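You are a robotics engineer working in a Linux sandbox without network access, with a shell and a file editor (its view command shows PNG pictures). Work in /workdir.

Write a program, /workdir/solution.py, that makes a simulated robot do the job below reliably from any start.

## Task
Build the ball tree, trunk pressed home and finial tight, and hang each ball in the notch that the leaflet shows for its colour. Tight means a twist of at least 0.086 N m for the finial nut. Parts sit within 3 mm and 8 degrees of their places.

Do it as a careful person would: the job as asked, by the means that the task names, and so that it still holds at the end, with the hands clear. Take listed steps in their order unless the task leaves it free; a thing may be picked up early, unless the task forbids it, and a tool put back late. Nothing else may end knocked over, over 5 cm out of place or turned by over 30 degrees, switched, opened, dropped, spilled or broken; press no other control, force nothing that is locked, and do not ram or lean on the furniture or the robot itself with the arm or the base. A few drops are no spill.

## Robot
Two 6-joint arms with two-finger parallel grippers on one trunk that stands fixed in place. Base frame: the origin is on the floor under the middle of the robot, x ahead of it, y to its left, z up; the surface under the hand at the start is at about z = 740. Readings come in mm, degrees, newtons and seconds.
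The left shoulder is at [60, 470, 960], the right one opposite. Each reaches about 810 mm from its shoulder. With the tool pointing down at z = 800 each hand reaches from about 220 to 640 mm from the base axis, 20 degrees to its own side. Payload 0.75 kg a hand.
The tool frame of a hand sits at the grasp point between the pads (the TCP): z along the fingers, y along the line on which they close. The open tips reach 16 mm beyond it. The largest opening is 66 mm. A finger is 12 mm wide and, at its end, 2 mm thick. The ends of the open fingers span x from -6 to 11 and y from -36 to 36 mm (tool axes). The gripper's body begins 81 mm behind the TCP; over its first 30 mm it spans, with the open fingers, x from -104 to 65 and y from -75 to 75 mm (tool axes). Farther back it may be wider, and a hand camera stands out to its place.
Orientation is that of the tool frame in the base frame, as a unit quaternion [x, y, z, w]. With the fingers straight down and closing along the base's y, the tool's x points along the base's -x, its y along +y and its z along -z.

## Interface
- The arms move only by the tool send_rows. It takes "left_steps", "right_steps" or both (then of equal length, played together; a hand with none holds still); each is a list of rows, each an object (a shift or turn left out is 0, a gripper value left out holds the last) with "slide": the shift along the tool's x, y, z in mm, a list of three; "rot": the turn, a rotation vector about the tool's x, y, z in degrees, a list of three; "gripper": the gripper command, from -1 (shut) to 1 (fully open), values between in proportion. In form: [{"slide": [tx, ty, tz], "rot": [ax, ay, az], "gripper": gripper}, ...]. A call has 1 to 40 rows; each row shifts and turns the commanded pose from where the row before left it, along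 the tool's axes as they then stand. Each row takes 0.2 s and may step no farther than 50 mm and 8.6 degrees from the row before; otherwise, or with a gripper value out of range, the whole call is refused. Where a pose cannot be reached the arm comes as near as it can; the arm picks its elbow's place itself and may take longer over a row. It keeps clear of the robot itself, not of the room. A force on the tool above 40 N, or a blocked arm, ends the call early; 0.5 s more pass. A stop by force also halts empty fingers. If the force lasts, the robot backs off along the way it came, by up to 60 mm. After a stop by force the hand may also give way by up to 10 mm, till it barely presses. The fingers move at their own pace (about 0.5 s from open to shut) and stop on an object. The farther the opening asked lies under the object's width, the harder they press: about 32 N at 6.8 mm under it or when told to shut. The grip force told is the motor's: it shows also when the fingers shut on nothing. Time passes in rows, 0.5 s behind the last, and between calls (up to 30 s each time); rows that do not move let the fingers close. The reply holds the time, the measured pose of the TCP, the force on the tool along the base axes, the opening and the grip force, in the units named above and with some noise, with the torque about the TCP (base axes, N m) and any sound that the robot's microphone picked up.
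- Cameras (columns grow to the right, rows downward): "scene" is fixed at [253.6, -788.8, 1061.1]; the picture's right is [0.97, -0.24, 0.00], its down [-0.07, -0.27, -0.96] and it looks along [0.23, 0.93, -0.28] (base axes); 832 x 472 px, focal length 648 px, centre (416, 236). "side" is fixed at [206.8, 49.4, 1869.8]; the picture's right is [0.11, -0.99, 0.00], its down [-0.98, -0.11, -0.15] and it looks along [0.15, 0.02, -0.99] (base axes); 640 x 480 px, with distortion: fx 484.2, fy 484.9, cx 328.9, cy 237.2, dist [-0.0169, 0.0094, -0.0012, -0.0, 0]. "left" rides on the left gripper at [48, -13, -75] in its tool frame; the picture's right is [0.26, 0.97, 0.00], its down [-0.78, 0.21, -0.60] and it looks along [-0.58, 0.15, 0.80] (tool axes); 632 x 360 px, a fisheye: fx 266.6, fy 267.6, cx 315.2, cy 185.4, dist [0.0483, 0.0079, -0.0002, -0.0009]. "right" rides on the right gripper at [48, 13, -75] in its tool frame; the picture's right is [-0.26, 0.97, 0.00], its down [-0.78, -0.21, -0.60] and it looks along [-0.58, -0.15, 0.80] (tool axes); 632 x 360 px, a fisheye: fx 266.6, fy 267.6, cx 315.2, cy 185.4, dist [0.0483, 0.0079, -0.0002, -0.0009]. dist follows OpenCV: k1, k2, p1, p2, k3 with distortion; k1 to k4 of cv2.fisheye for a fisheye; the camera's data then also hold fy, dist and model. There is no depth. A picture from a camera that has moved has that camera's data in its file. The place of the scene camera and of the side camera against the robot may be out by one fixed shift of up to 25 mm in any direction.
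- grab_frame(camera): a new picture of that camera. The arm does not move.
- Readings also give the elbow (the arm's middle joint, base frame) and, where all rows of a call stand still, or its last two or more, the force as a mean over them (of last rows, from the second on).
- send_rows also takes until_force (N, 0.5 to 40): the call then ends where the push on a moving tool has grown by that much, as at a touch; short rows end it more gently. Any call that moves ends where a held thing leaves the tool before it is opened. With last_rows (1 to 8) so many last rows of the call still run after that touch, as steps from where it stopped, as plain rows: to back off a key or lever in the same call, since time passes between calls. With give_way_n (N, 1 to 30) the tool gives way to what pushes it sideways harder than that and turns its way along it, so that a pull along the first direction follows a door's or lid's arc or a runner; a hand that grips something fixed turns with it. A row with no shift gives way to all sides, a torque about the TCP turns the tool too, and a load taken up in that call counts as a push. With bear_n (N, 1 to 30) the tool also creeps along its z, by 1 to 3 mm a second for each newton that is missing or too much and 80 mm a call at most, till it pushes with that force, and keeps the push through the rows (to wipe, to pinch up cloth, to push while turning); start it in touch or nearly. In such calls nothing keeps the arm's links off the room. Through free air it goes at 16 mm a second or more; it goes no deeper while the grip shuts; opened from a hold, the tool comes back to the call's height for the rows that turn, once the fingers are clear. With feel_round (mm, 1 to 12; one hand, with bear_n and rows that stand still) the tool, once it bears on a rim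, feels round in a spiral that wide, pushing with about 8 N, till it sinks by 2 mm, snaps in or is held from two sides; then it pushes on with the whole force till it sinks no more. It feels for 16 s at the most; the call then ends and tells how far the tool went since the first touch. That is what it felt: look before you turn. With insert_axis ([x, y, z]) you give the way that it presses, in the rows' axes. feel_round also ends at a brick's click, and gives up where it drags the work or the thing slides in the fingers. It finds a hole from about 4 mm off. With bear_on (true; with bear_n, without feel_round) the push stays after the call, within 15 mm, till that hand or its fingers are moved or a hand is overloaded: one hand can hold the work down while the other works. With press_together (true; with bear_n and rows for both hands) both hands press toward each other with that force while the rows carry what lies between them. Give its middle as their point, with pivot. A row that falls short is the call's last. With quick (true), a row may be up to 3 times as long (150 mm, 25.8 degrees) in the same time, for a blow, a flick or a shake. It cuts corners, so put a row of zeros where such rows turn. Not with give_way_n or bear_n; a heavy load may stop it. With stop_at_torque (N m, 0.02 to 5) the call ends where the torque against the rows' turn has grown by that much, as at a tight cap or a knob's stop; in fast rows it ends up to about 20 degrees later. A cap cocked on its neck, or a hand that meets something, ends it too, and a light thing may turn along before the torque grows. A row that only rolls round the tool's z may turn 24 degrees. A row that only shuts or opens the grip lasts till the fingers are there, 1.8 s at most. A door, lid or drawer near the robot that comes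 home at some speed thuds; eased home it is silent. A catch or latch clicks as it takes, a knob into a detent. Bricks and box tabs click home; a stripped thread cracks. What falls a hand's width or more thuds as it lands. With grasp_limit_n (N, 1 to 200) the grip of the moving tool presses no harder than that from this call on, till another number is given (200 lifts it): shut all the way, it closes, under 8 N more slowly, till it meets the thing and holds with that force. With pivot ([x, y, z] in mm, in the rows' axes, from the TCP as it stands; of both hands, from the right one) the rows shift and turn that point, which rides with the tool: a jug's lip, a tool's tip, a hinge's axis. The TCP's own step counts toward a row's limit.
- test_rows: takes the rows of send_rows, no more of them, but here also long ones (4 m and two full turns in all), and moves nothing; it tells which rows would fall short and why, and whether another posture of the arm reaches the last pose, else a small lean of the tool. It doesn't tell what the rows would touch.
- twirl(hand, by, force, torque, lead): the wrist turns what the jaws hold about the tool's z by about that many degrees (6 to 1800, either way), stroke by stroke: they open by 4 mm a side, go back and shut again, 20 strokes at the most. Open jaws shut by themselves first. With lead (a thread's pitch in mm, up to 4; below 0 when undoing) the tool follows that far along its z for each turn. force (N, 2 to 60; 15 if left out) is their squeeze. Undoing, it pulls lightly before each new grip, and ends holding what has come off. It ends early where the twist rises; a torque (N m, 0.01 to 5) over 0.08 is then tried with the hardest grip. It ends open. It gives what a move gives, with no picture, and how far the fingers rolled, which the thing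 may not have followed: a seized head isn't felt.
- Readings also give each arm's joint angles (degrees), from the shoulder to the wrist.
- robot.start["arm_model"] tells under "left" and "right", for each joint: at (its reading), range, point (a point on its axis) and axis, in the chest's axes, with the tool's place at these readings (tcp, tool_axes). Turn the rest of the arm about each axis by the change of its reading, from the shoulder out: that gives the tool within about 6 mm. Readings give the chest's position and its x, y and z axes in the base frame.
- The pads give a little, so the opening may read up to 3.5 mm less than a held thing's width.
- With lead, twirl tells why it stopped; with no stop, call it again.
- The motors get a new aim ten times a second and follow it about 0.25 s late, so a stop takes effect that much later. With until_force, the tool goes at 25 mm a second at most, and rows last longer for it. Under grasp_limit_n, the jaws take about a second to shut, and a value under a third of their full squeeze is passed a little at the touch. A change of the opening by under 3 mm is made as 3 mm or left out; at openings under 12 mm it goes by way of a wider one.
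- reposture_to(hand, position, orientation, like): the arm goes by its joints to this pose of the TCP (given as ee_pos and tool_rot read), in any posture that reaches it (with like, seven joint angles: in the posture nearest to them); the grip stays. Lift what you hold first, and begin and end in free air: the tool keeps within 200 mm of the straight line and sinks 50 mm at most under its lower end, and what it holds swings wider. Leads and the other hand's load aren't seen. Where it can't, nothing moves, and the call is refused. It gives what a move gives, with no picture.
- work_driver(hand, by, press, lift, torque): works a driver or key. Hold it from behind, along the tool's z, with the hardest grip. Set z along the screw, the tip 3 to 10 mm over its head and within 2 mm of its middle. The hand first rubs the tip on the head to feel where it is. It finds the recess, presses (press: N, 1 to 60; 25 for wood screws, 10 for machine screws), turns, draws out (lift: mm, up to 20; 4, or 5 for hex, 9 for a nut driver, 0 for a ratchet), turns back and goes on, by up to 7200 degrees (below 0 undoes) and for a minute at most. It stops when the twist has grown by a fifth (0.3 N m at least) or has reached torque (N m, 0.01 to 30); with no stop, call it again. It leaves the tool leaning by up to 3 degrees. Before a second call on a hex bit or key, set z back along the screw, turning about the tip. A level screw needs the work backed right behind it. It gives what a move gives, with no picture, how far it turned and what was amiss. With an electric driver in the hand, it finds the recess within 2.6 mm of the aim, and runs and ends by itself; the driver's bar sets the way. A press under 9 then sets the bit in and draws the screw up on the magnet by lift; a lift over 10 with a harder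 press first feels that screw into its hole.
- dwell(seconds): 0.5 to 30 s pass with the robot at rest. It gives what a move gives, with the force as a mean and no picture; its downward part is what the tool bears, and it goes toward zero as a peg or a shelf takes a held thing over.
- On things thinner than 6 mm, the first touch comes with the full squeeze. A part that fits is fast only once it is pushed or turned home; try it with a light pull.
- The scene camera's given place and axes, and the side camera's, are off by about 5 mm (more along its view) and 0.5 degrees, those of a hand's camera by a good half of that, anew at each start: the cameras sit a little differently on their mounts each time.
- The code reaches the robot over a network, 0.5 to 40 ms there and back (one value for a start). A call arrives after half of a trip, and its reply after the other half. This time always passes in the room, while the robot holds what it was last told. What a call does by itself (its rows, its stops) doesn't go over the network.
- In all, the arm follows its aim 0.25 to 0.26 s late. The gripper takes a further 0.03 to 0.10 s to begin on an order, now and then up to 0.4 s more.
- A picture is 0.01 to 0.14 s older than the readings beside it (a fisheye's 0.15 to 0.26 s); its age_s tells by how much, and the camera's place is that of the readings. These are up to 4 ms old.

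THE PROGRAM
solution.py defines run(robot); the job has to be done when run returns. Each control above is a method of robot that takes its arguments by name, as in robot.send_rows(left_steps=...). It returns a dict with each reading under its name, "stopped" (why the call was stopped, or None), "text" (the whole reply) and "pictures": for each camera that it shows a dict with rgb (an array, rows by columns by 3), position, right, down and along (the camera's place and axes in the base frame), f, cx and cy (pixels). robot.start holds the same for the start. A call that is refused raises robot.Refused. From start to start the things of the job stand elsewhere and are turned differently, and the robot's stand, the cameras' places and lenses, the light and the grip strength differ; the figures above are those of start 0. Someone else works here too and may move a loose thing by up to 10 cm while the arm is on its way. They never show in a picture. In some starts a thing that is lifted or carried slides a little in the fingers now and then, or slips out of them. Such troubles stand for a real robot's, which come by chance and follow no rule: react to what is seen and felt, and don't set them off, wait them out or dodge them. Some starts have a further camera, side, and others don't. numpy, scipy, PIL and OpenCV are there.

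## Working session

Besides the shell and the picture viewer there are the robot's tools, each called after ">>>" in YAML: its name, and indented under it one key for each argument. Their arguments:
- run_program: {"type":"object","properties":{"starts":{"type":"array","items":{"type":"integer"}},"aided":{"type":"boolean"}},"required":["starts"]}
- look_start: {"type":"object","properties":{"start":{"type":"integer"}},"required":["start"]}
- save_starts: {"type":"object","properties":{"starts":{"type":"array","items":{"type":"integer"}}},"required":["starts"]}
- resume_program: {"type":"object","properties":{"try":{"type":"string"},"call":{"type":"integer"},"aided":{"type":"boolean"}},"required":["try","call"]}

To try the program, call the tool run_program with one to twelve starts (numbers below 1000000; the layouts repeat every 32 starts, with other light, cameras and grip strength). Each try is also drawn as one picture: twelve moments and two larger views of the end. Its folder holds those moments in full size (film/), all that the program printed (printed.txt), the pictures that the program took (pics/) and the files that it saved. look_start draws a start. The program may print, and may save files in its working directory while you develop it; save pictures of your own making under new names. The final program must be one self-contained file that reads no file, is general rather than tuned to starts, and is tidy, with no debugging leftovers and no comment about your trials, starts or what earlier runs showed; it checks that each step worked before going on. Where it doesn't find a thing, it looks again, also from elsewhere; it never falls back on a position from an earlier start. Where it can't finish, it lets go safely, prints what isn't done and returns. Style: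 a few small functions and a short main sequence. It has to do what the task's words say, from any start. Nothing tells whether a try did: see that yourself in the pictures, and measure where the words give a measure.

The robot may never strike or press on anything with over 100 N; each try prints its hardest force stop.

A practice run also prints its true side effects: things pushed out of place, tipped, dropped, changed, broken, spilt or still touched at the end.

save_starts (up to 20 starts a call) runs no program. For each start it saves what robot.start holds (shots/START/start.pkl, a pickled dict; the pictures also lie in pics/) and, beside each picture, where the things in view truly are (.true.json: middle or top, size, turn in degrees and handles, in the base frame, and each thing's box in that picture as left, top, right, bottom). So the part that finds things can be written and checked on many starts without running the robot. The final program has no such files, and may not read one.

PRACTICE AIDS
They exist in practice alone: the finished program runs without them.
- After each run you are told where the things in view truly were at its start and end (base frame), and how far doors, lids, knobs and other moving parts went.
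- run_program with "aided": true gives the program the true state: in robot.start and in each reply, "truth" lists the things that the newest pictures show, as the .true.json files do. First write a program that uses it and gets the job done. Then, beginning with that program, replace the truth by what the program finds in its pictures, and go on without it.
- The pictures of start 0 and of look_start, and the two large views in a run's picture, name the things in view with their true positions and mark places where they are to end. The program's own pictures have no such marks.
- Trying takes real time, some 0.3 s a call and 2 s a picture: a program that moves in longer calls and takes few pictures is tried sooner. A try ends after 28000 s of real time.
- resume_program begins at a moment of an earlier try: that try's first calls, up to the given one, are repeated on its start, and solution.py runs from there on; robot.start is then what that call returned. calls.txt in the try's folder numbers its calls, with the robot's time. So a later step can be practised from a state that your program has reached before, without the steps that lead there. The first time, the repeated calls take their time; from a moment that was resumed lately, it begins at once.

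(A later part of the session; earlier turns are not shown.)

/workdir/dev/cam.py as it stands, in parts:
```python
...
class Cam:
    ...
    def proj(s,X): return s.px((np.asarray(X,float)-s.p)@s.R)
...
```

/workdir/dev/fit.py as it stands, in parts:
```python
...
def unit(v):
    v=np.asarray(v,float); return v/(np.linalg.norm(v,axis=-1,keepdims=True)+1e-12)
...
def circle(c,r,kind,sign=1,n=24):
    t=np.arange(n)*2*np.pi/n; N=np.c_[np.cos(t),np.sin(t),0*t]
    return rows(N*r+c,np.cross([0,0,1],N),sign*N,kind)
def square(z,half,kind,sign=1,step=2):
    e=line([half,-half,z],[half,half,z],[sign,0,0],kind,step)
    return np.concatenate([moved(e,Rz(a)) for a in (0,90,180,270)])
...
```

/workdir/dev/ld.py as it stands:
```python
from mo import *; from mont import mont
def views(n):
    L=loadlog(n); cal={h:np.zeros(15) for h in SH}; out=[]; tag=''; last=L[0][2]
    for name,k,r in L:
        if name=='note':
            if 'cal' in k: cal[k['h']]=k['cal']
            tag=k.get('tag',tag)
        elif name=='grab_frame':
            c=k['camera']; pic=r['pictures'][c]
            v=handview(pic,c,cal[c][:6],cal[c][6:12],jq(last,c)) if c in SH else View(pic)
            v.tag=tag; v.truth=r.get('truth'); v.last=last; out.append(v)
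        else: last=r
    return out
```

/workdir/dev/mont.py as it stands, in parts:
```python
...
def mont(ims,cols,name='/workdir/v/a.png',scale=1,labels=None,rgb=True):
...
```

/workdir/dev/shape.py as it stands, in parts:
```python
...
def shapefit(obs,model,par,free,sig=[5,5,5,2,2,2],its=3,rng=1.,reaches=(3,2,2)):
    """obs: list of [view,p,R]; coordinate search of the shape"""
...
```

```bash
cd /workdir; cat runs/012*/out.txt; cd dev; python -c "
from ld import *
V=[v for v in views(12) if v.tag and v.tag!='side']
mont([v.rgb[:300,100:560] for v in V],4,labels=[str(i)+v.tag for i,v in enumerate(V)])"
```

```text
shift [0.41 0.39 0.48 0.97 0.97 1.47 2.05 2.05 2.13 2.68 3.24 3.34 3.99 4.08]
shift [0.29 0.77 0.87 1.45 1.55 1.64 1.71 2.27 2.37 2.95 3.05 3.14 4.04 4.62]
shift [0.2 0.4 0.9 1.2 1.3 1.4 1.4 1.5 1.6 2.3 2.5 2.6 2.7 2.8]
turn 3
[[ 0.03  0.03  0.06  0.07  0.07  0.08  0.02  0.04  0.04  0.05  0.05  0.07  0.07  0.08  0.08  0.1   0.11  0.11  0.12  0.12]
 [-0.01  0.01  0.03  0.02  0.04  0.03  0.03 -0.05  0.02  0.02  0.01  0.03  0.   -0.08 -0.08 -0.08 -0.04 -0.04 -0.07 -0.05]
 [-0.   -0.05 -0.04 -0.05 -0.09 -0.1  -0.1   0.01 -0.12 -0.13 -0.15 -0.19 -0.18 -0.05 -0.05 -0.06 -0.14 -0.16 -0.14 -0.18]
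 [-0.   -0.    0.35  0.34  0.34  0.34  0.83  0.82  0.83  0.83  0.83  0.83  1.15  1.14  1.14  1.14  1.51  1.51  1.51  1.51]
 [ 0.01  0.04 -0.02 -0.    0.02  0.04  0.12 -0.02  0.16  0.17  0.19  0.22 -0.02 -0.18 -0.18 -0.16  0.06  0.08  0.09  0.11]
 [ 0.03  0.03 -0.01  0.    0.    0.02 -0.14 -0.12 -0.12 -0.11 -0.11 -0.09 -0.05 -0.03 -0.03 -0.02 -0.04 -0.04 -0.03 -0.02]]
turn 4
[[ 0.02  0.03  0.03  0.04  0.05  0.01  0.03  0.03  0.04  0.04  0.06  0.05  0.12  0.14  0.14  0.14  0.15  0.05  0.07  0.07]
 [ 0.02  0.03  0.03  0.04  0.04 -0.05  0.02  0.04  0.03  0.03  0.03  0.01 -0.08 -0.09 -0.09 -0.09 -0.09 -0.04 -0.04 -0.04]
 [-0.05 -0.09 -0.1  -0.14 -0.14 -0.06 -0.12 -0.16 -0.15 -0.15 -0.14 -0.12  0.02  0.01  0.01  0.01  0.02 -0.03 -0.02 -0.04]
 [ 0.03  0.03  0.03  0.03  0.03  0.13  0.04  0.04  0.04  0.04  0.04  0.04 -0.06 -0.06 -0.06 -0.06 -0.06  0.1   0.1   0.1 ]
 [ 0.37  0.4   0.42  0.44  0.44  0.21  0.56  0.69  0.69  0.69  0.69  0.68  0.98  1.    1.    1.    0.99  1.44  1.43  1.45]
 [-0.09 -0.07 -0.07 -0.07 -0.05 -0.12 -0.07 -0.11 -0.09 -0.09 -0.08 -0.08  0.01  0.02  0.02  0.02  0.04 -0.08 -0.07 -0.07]]
turn 5
[[-0.    0.04  0.04  0.04  0.02  0.03  0.03  0.04  0.06  0.11  0.11  0.11  0.11  0.11  0.12  0.12  0.12  0.05  0.06  0.06]
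 [-0.02 -0.06 -0.05 -0.03 -0.01 -0.07 -0.06 -0.04 -0.07 -0.05 -0.05 -0.03 -0.03 -0.01 -0.09 -0.09 -0.09  0.   -0.   -0.  ]
 [ 0.03  0.1   0.06  0.02 -0.02  0.05  0.01 -0.03 -0.01 -0.06 -0.06 -0.11 -0.11 -0.15 -0.04 -0.04 -0.05 -0.2  -0.19 -0.19]
 [ 0.   -0.11 -0.1  -0.1  -0.1  -0.11 -0.11 -0.11 -0.11 -0.25 -0.25 -0.25 -0.25 -0.27 -0.28 -0.28 -0.28  0.07  0.07  0.07]
 [-0.01  0.3   0.45  0.47  0.6   0.47  0.5   0.52  0.53  0.56  0.56  0.59  0.59  0.61  0.45  0.45  0.47  0.6   0.6   0.6 ]
 [-0.    0.43  0.43  0.43  0.78  0.78  0.79  0.79  0.82  1.25  1.25  1.26  1.26  1.62  1.63  1.63  1.63  1.76  1.77  1.77]]
left [-0.27 -0.15  0.29  1.86  1.33 -1.94 -4.97  0.61  2.7   0.22  0.57 -0.01 -3.4   1.87  0.09] [0.39 1.   0.67 0.71 0.45 0.52 0.65 0.51 0.36]
```

View /workdir/v/a.png

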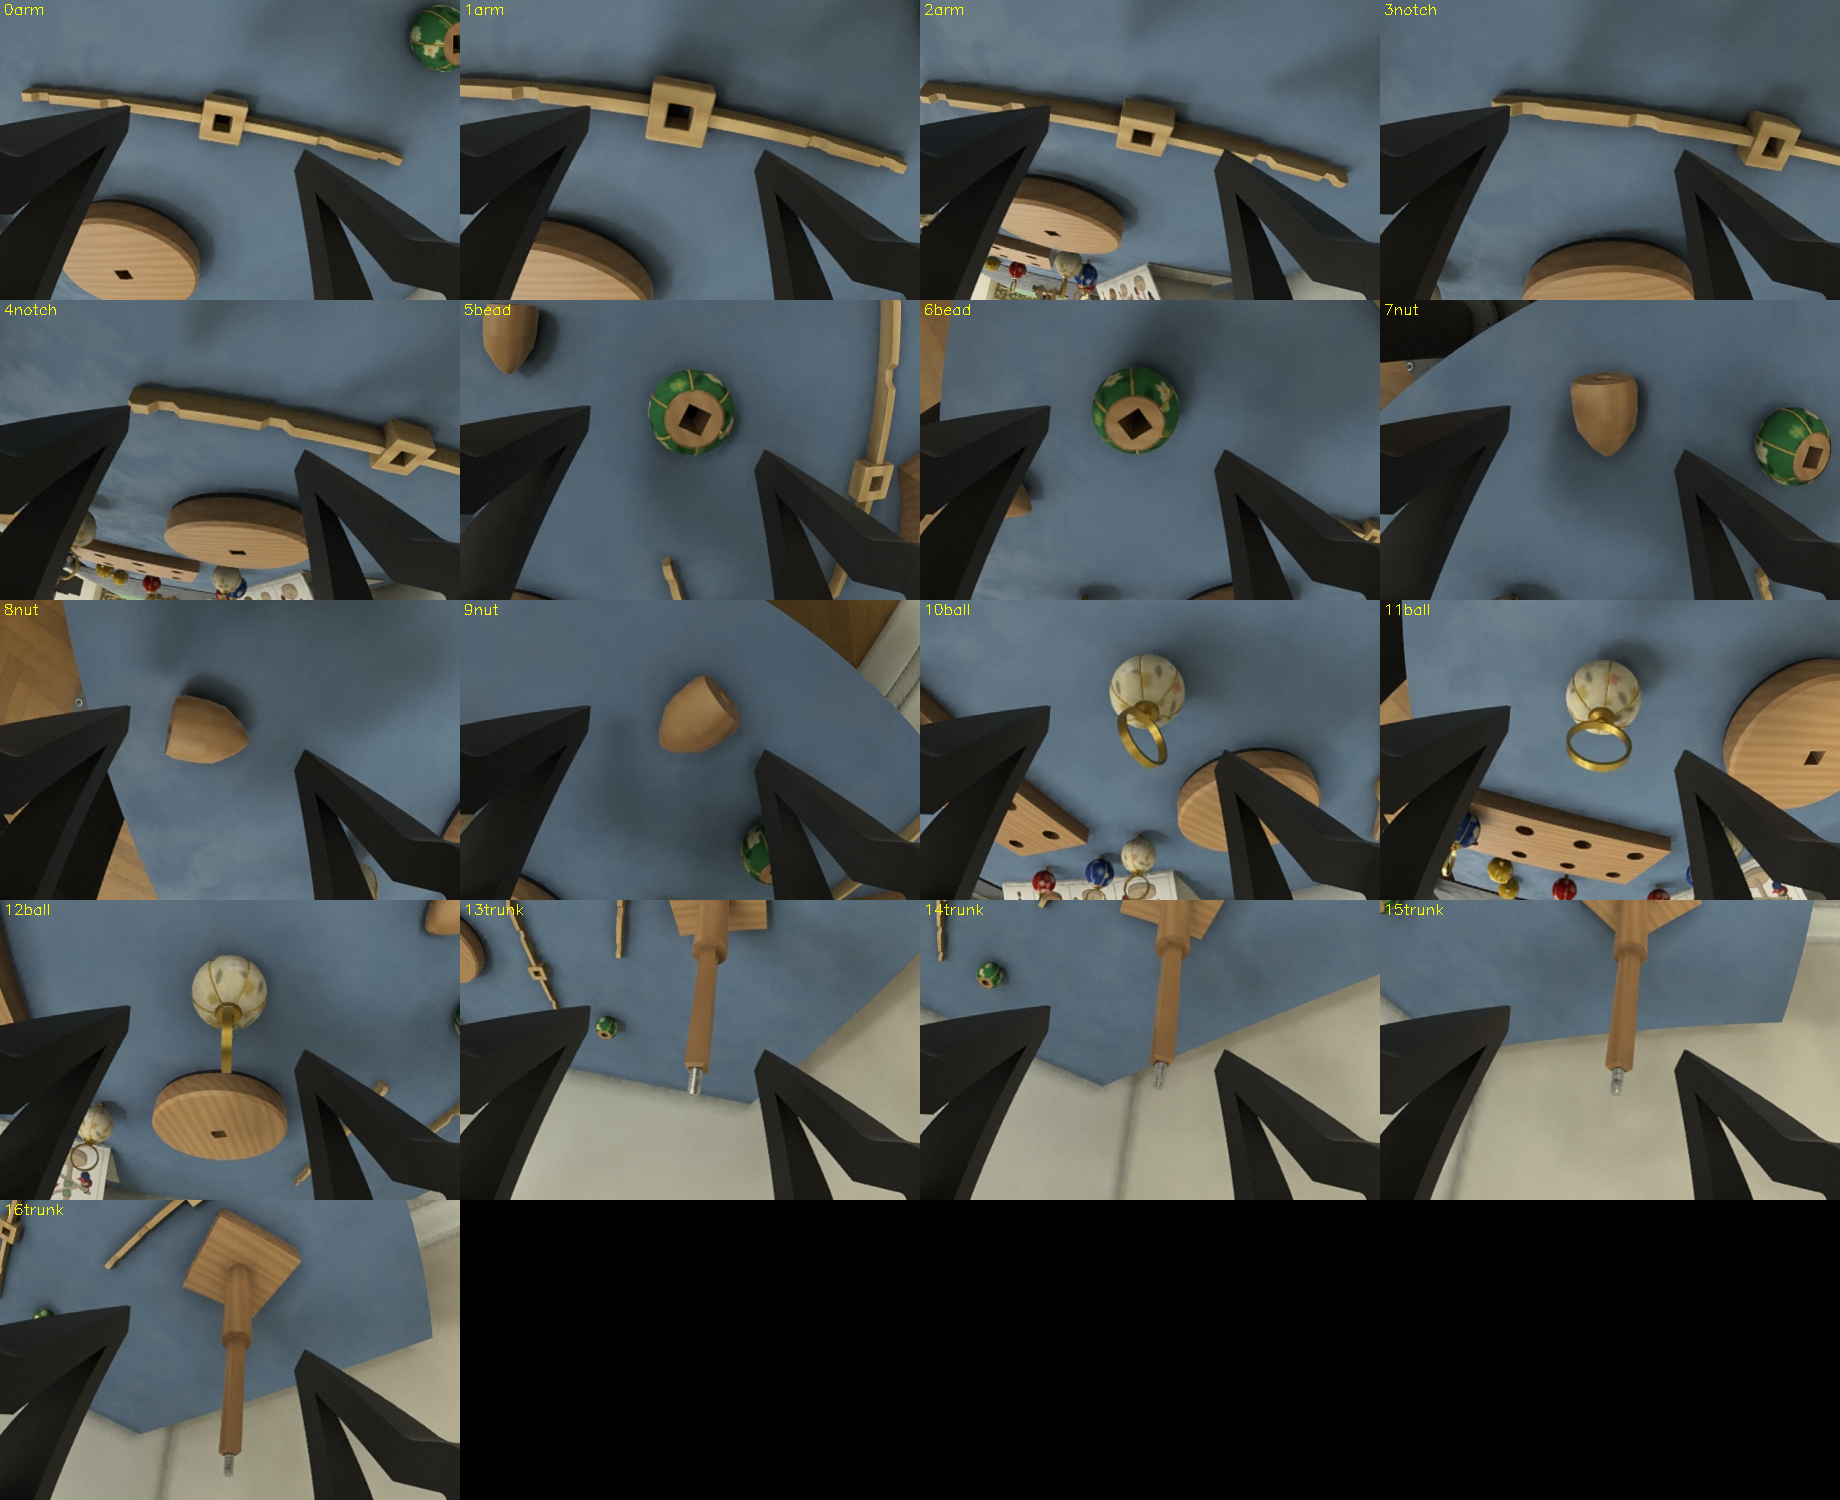

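```bash
cd /workdir/dev; cat >> ld.py <<'E'
def rect(v,o,a,b,ra,rb,s=8,grid=5):
    A=np.arange(ra[0]*s,ra[1]*s)/s; B=np.arange(rb[1]*s,rb[0]*s,-1)/s
    X=np.array(o,float)+A[None,:,None]*np.array(a)+B[:,None,None]*np.array(b)
    im=cv2.remap(v.rgb,v.proj(X).astype(np.float32),None,cv2.INTER_CUBIC)
    for x in range(int(np.ceil(ra[0]/grid))*grid,ra[1],grid):
        for y in range(int(np.ceil(rb[0]/grid))*grid,rb[1],grid): cv2.circle(im,(int((x-ra[0])*s),int((rb[1]-y)*s)),2 if x%20==0 and y%20==0 else 1,(255,0,255) if x and y else (0,255,0),-1)
    return im
E
cat > b5.py <<'E'
from ld import *; from shape import shapefit
V=[v for v in views(12) if v.tag]
def arm(eye,hub=13,w=3,hole=5.3,H=14,L=140,bar=14):
    return np.concatenate([box([-hub,-hub,-H],[hub,hub,0],eye,step=2),square(0,hole,HOLE,-1,1),box([hub+3,-w,-H],[L,w,bar-H],eye,step=6),box([-L,-w,-H],[-hub-3,w,bar-H],eye,step=6)])
obs=[]
for v in V[:5]:
    f=fit(v,arm,np.array([583,365,754.]),Rz(7),[5,5,1,1,1,3],(12,8,4,2,2)); print(f['p'],vr(f['R']),f['score']); obs.append([v,f['p'],f['R']])
shapefit(obs,arm,dict(hub=13,w=3,hole=5.3,bar=13),['hub','w','hole','bar'],sig=[3,3,.5,1,1,2])
o=obs[4]; X,Y,Z=o[2].T
ims=[rect(V[4],o[1]+Y*3,X,Z,(-145,20),(-20,8),9)]
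o=obs[2]; X,Y,Z=o[2].T;ims.append(rect(V[2],o[1]+Y*3,X,Z,(-20,145),(-20,8),9))
o=obs[3]; X,Y,Z=o[2].T;ims.append(rect(V[3],o[1],X,Y,(-145,20),(-15,15),9))
o=obs[1]; X,Y,Z=o[2].T;ims.append(rect(V[1],o[1],X,Y,(-20,145),(-15,15),9))
mont(ims,1)
E
python b5.py
```

```text
[581.45 366.5  753.71] [ 0.39 -0.35  8.19] 0.7664234590846182
[581.01 365.94 753.65] [0.09 0.7  7.86] 0.6186154993568979
[581.2  366.64 753.67] [0.03 0.8  8.11] 0.7364928416716747
[581.01 366.93 754.73] [-0.44  0.37  7.35] 0.6994055509567261
[582.15 367.81 754.07] [-0.06 -0.48  7.06] 0.5878002370586832
{'hub': 13.0, 'w': 2.875, 'hole': 5.55, 'bar': 12.25} 0.515
```

View /workdir/v/a.png

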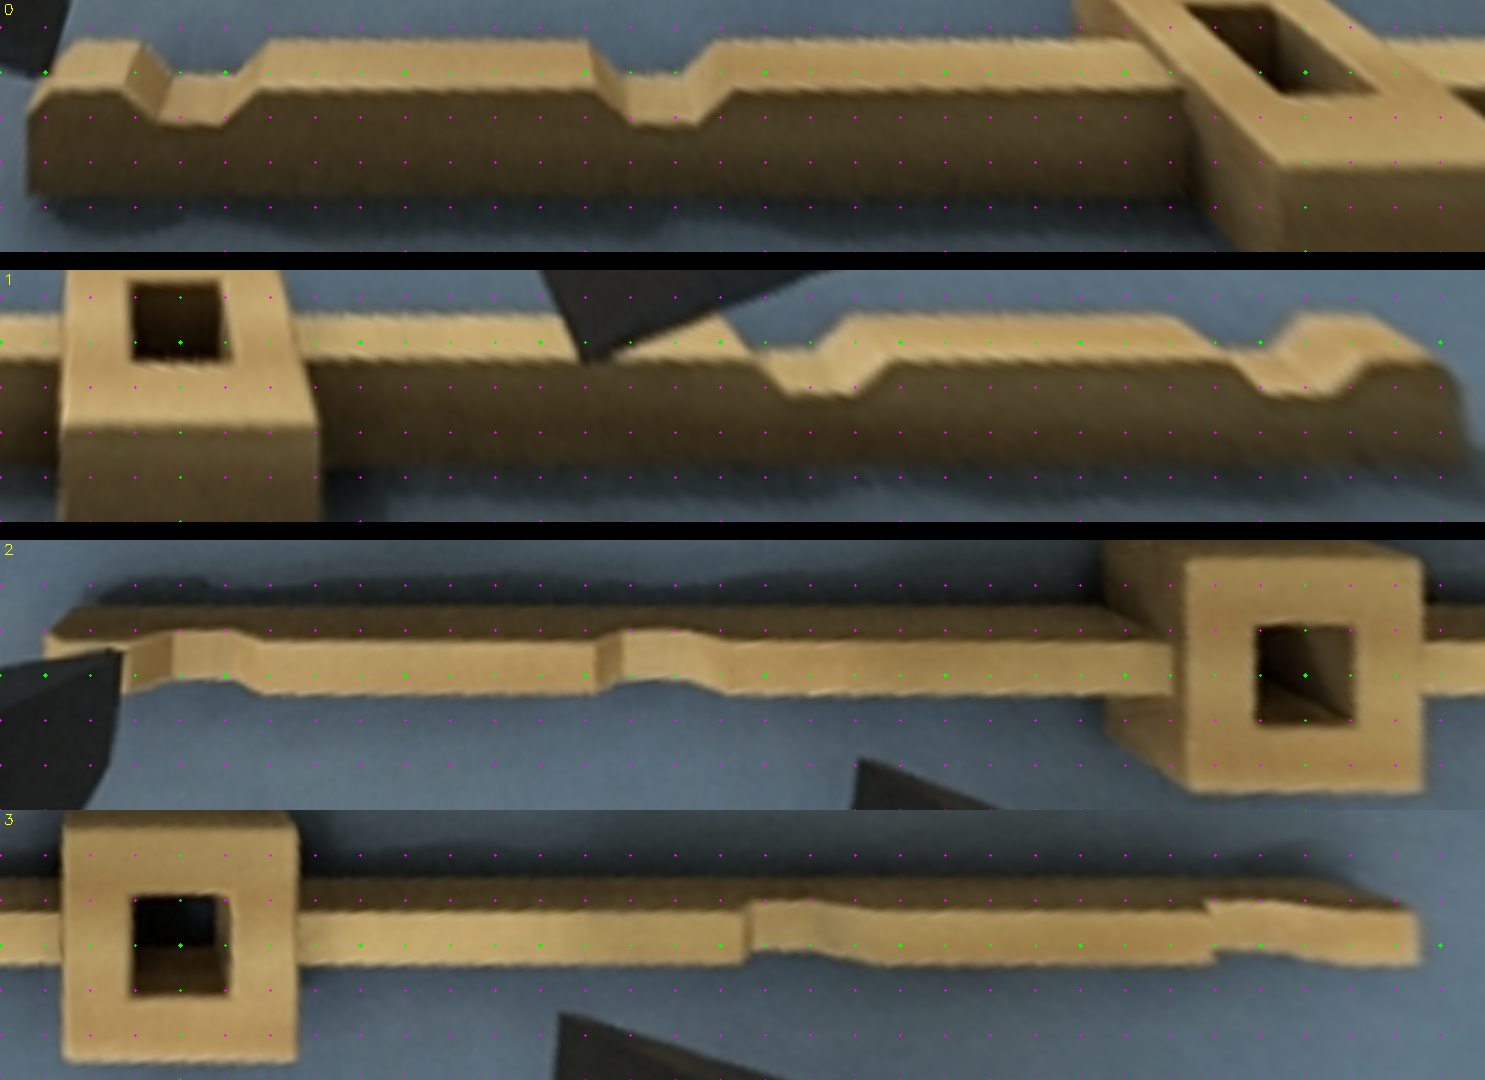

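```bash
cd /workdir/dev; cat > b6.py <<'E'
from ld import *; from shape import shapefit
V=[v for v in views(12) if v.tag]
def tri(items):
    A=0;b=0
    for v,uv in items:
        d=v.ray(np.array(uv,float)); M=np.eye(3)-np.outer(d,d); A=A+M; b=b+M@v.p
    return np.linalg.solve(A,b)
Z=np.array([0,0,1.]); ims=[]
def side(v,o,ax):
    a=unit(np.cross(ax,v.p-o)); return a
b=V[5].onz(np.array([235+100,119.]),772); print('bead',b)
ims.append(rect(V[5],b,[1,0,0],[0,1,0],(-25,25),(-25,25),9))
b=V[6].onz(np.array([1135-920+100,123.]),772); print(b)
ims.append(rect(V[6],b,[1,0,0],[0,1,0],(-25,25),(-25,25),9))
tip=tri([(V[7],[1607-1380+100,157]),(V[8],[249+100,139]),(V[9],[660-460+100,145])]); print('tip',tip)
ax=Rz(-21)@Ry(98)@Z
for a in (ax,):
    ims.append(rect(V[7],tip,unit(np.cross(a,Z)),-a if (tip-V[7].onz(np.array([325,78.]),753))@a<0 else a,(-25,25),(-43,7),9))
print(V[7].onz(np.array([323,78.]),755))
c=tri([(V[10],[1147-920+100,92]),(V[11],[1603-1380+100,97]),(V[12],[229+100,92])]); print('ball',c)
ims.append(rect(V[11],c,Rz(-77+90)@[1,0,0],Z,(-25,25),(-30,60),9))
ims.append(rect(V[11],c,Rz(-77)@[1,0,0],Z,(-25,25),(-30,60),9))
ims.append(rect(V[12],c,side(V[12],c,Z),Z,(-25,25),(-30,60),9))
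t=tri([(V[13],[695-460+100,192]),(V[14],[1159-920+100,186]),(V[15],[1616-1380+100,192])]); print('top',t)
mont(ims,6)
ims=[rect(V[i],t,side(V[i],t,Z),Z,(-20,20),(-130,10),8) for i in (13,14,15)]+[rect(V[16],t,side(V[16],t,Z),Z,(-40,40),(-230,10),4)]
a=cv2.imread('/workdir/v/a.png'); mont(ims,4); b=cv2.imread('/workdir/v/a.png')
cv2.imwrite('/workdir/v/b.png',b); cv2.imwrite('/workdir/v/a.png',cv2.resize(a,None,fx=.72,fy=.72,interpolation=cv2.INTER_AREA))
E
python b6.py
```

```text
bead [341.72 371.53 772.  ]
[341.27 371.4  772.  ]
tip [308.08 278.65 750.4 ]
[275.21 290.68 755.  ]
ball [377.35 175.21 769.25]
top [414.23 589.87 964.17]
```

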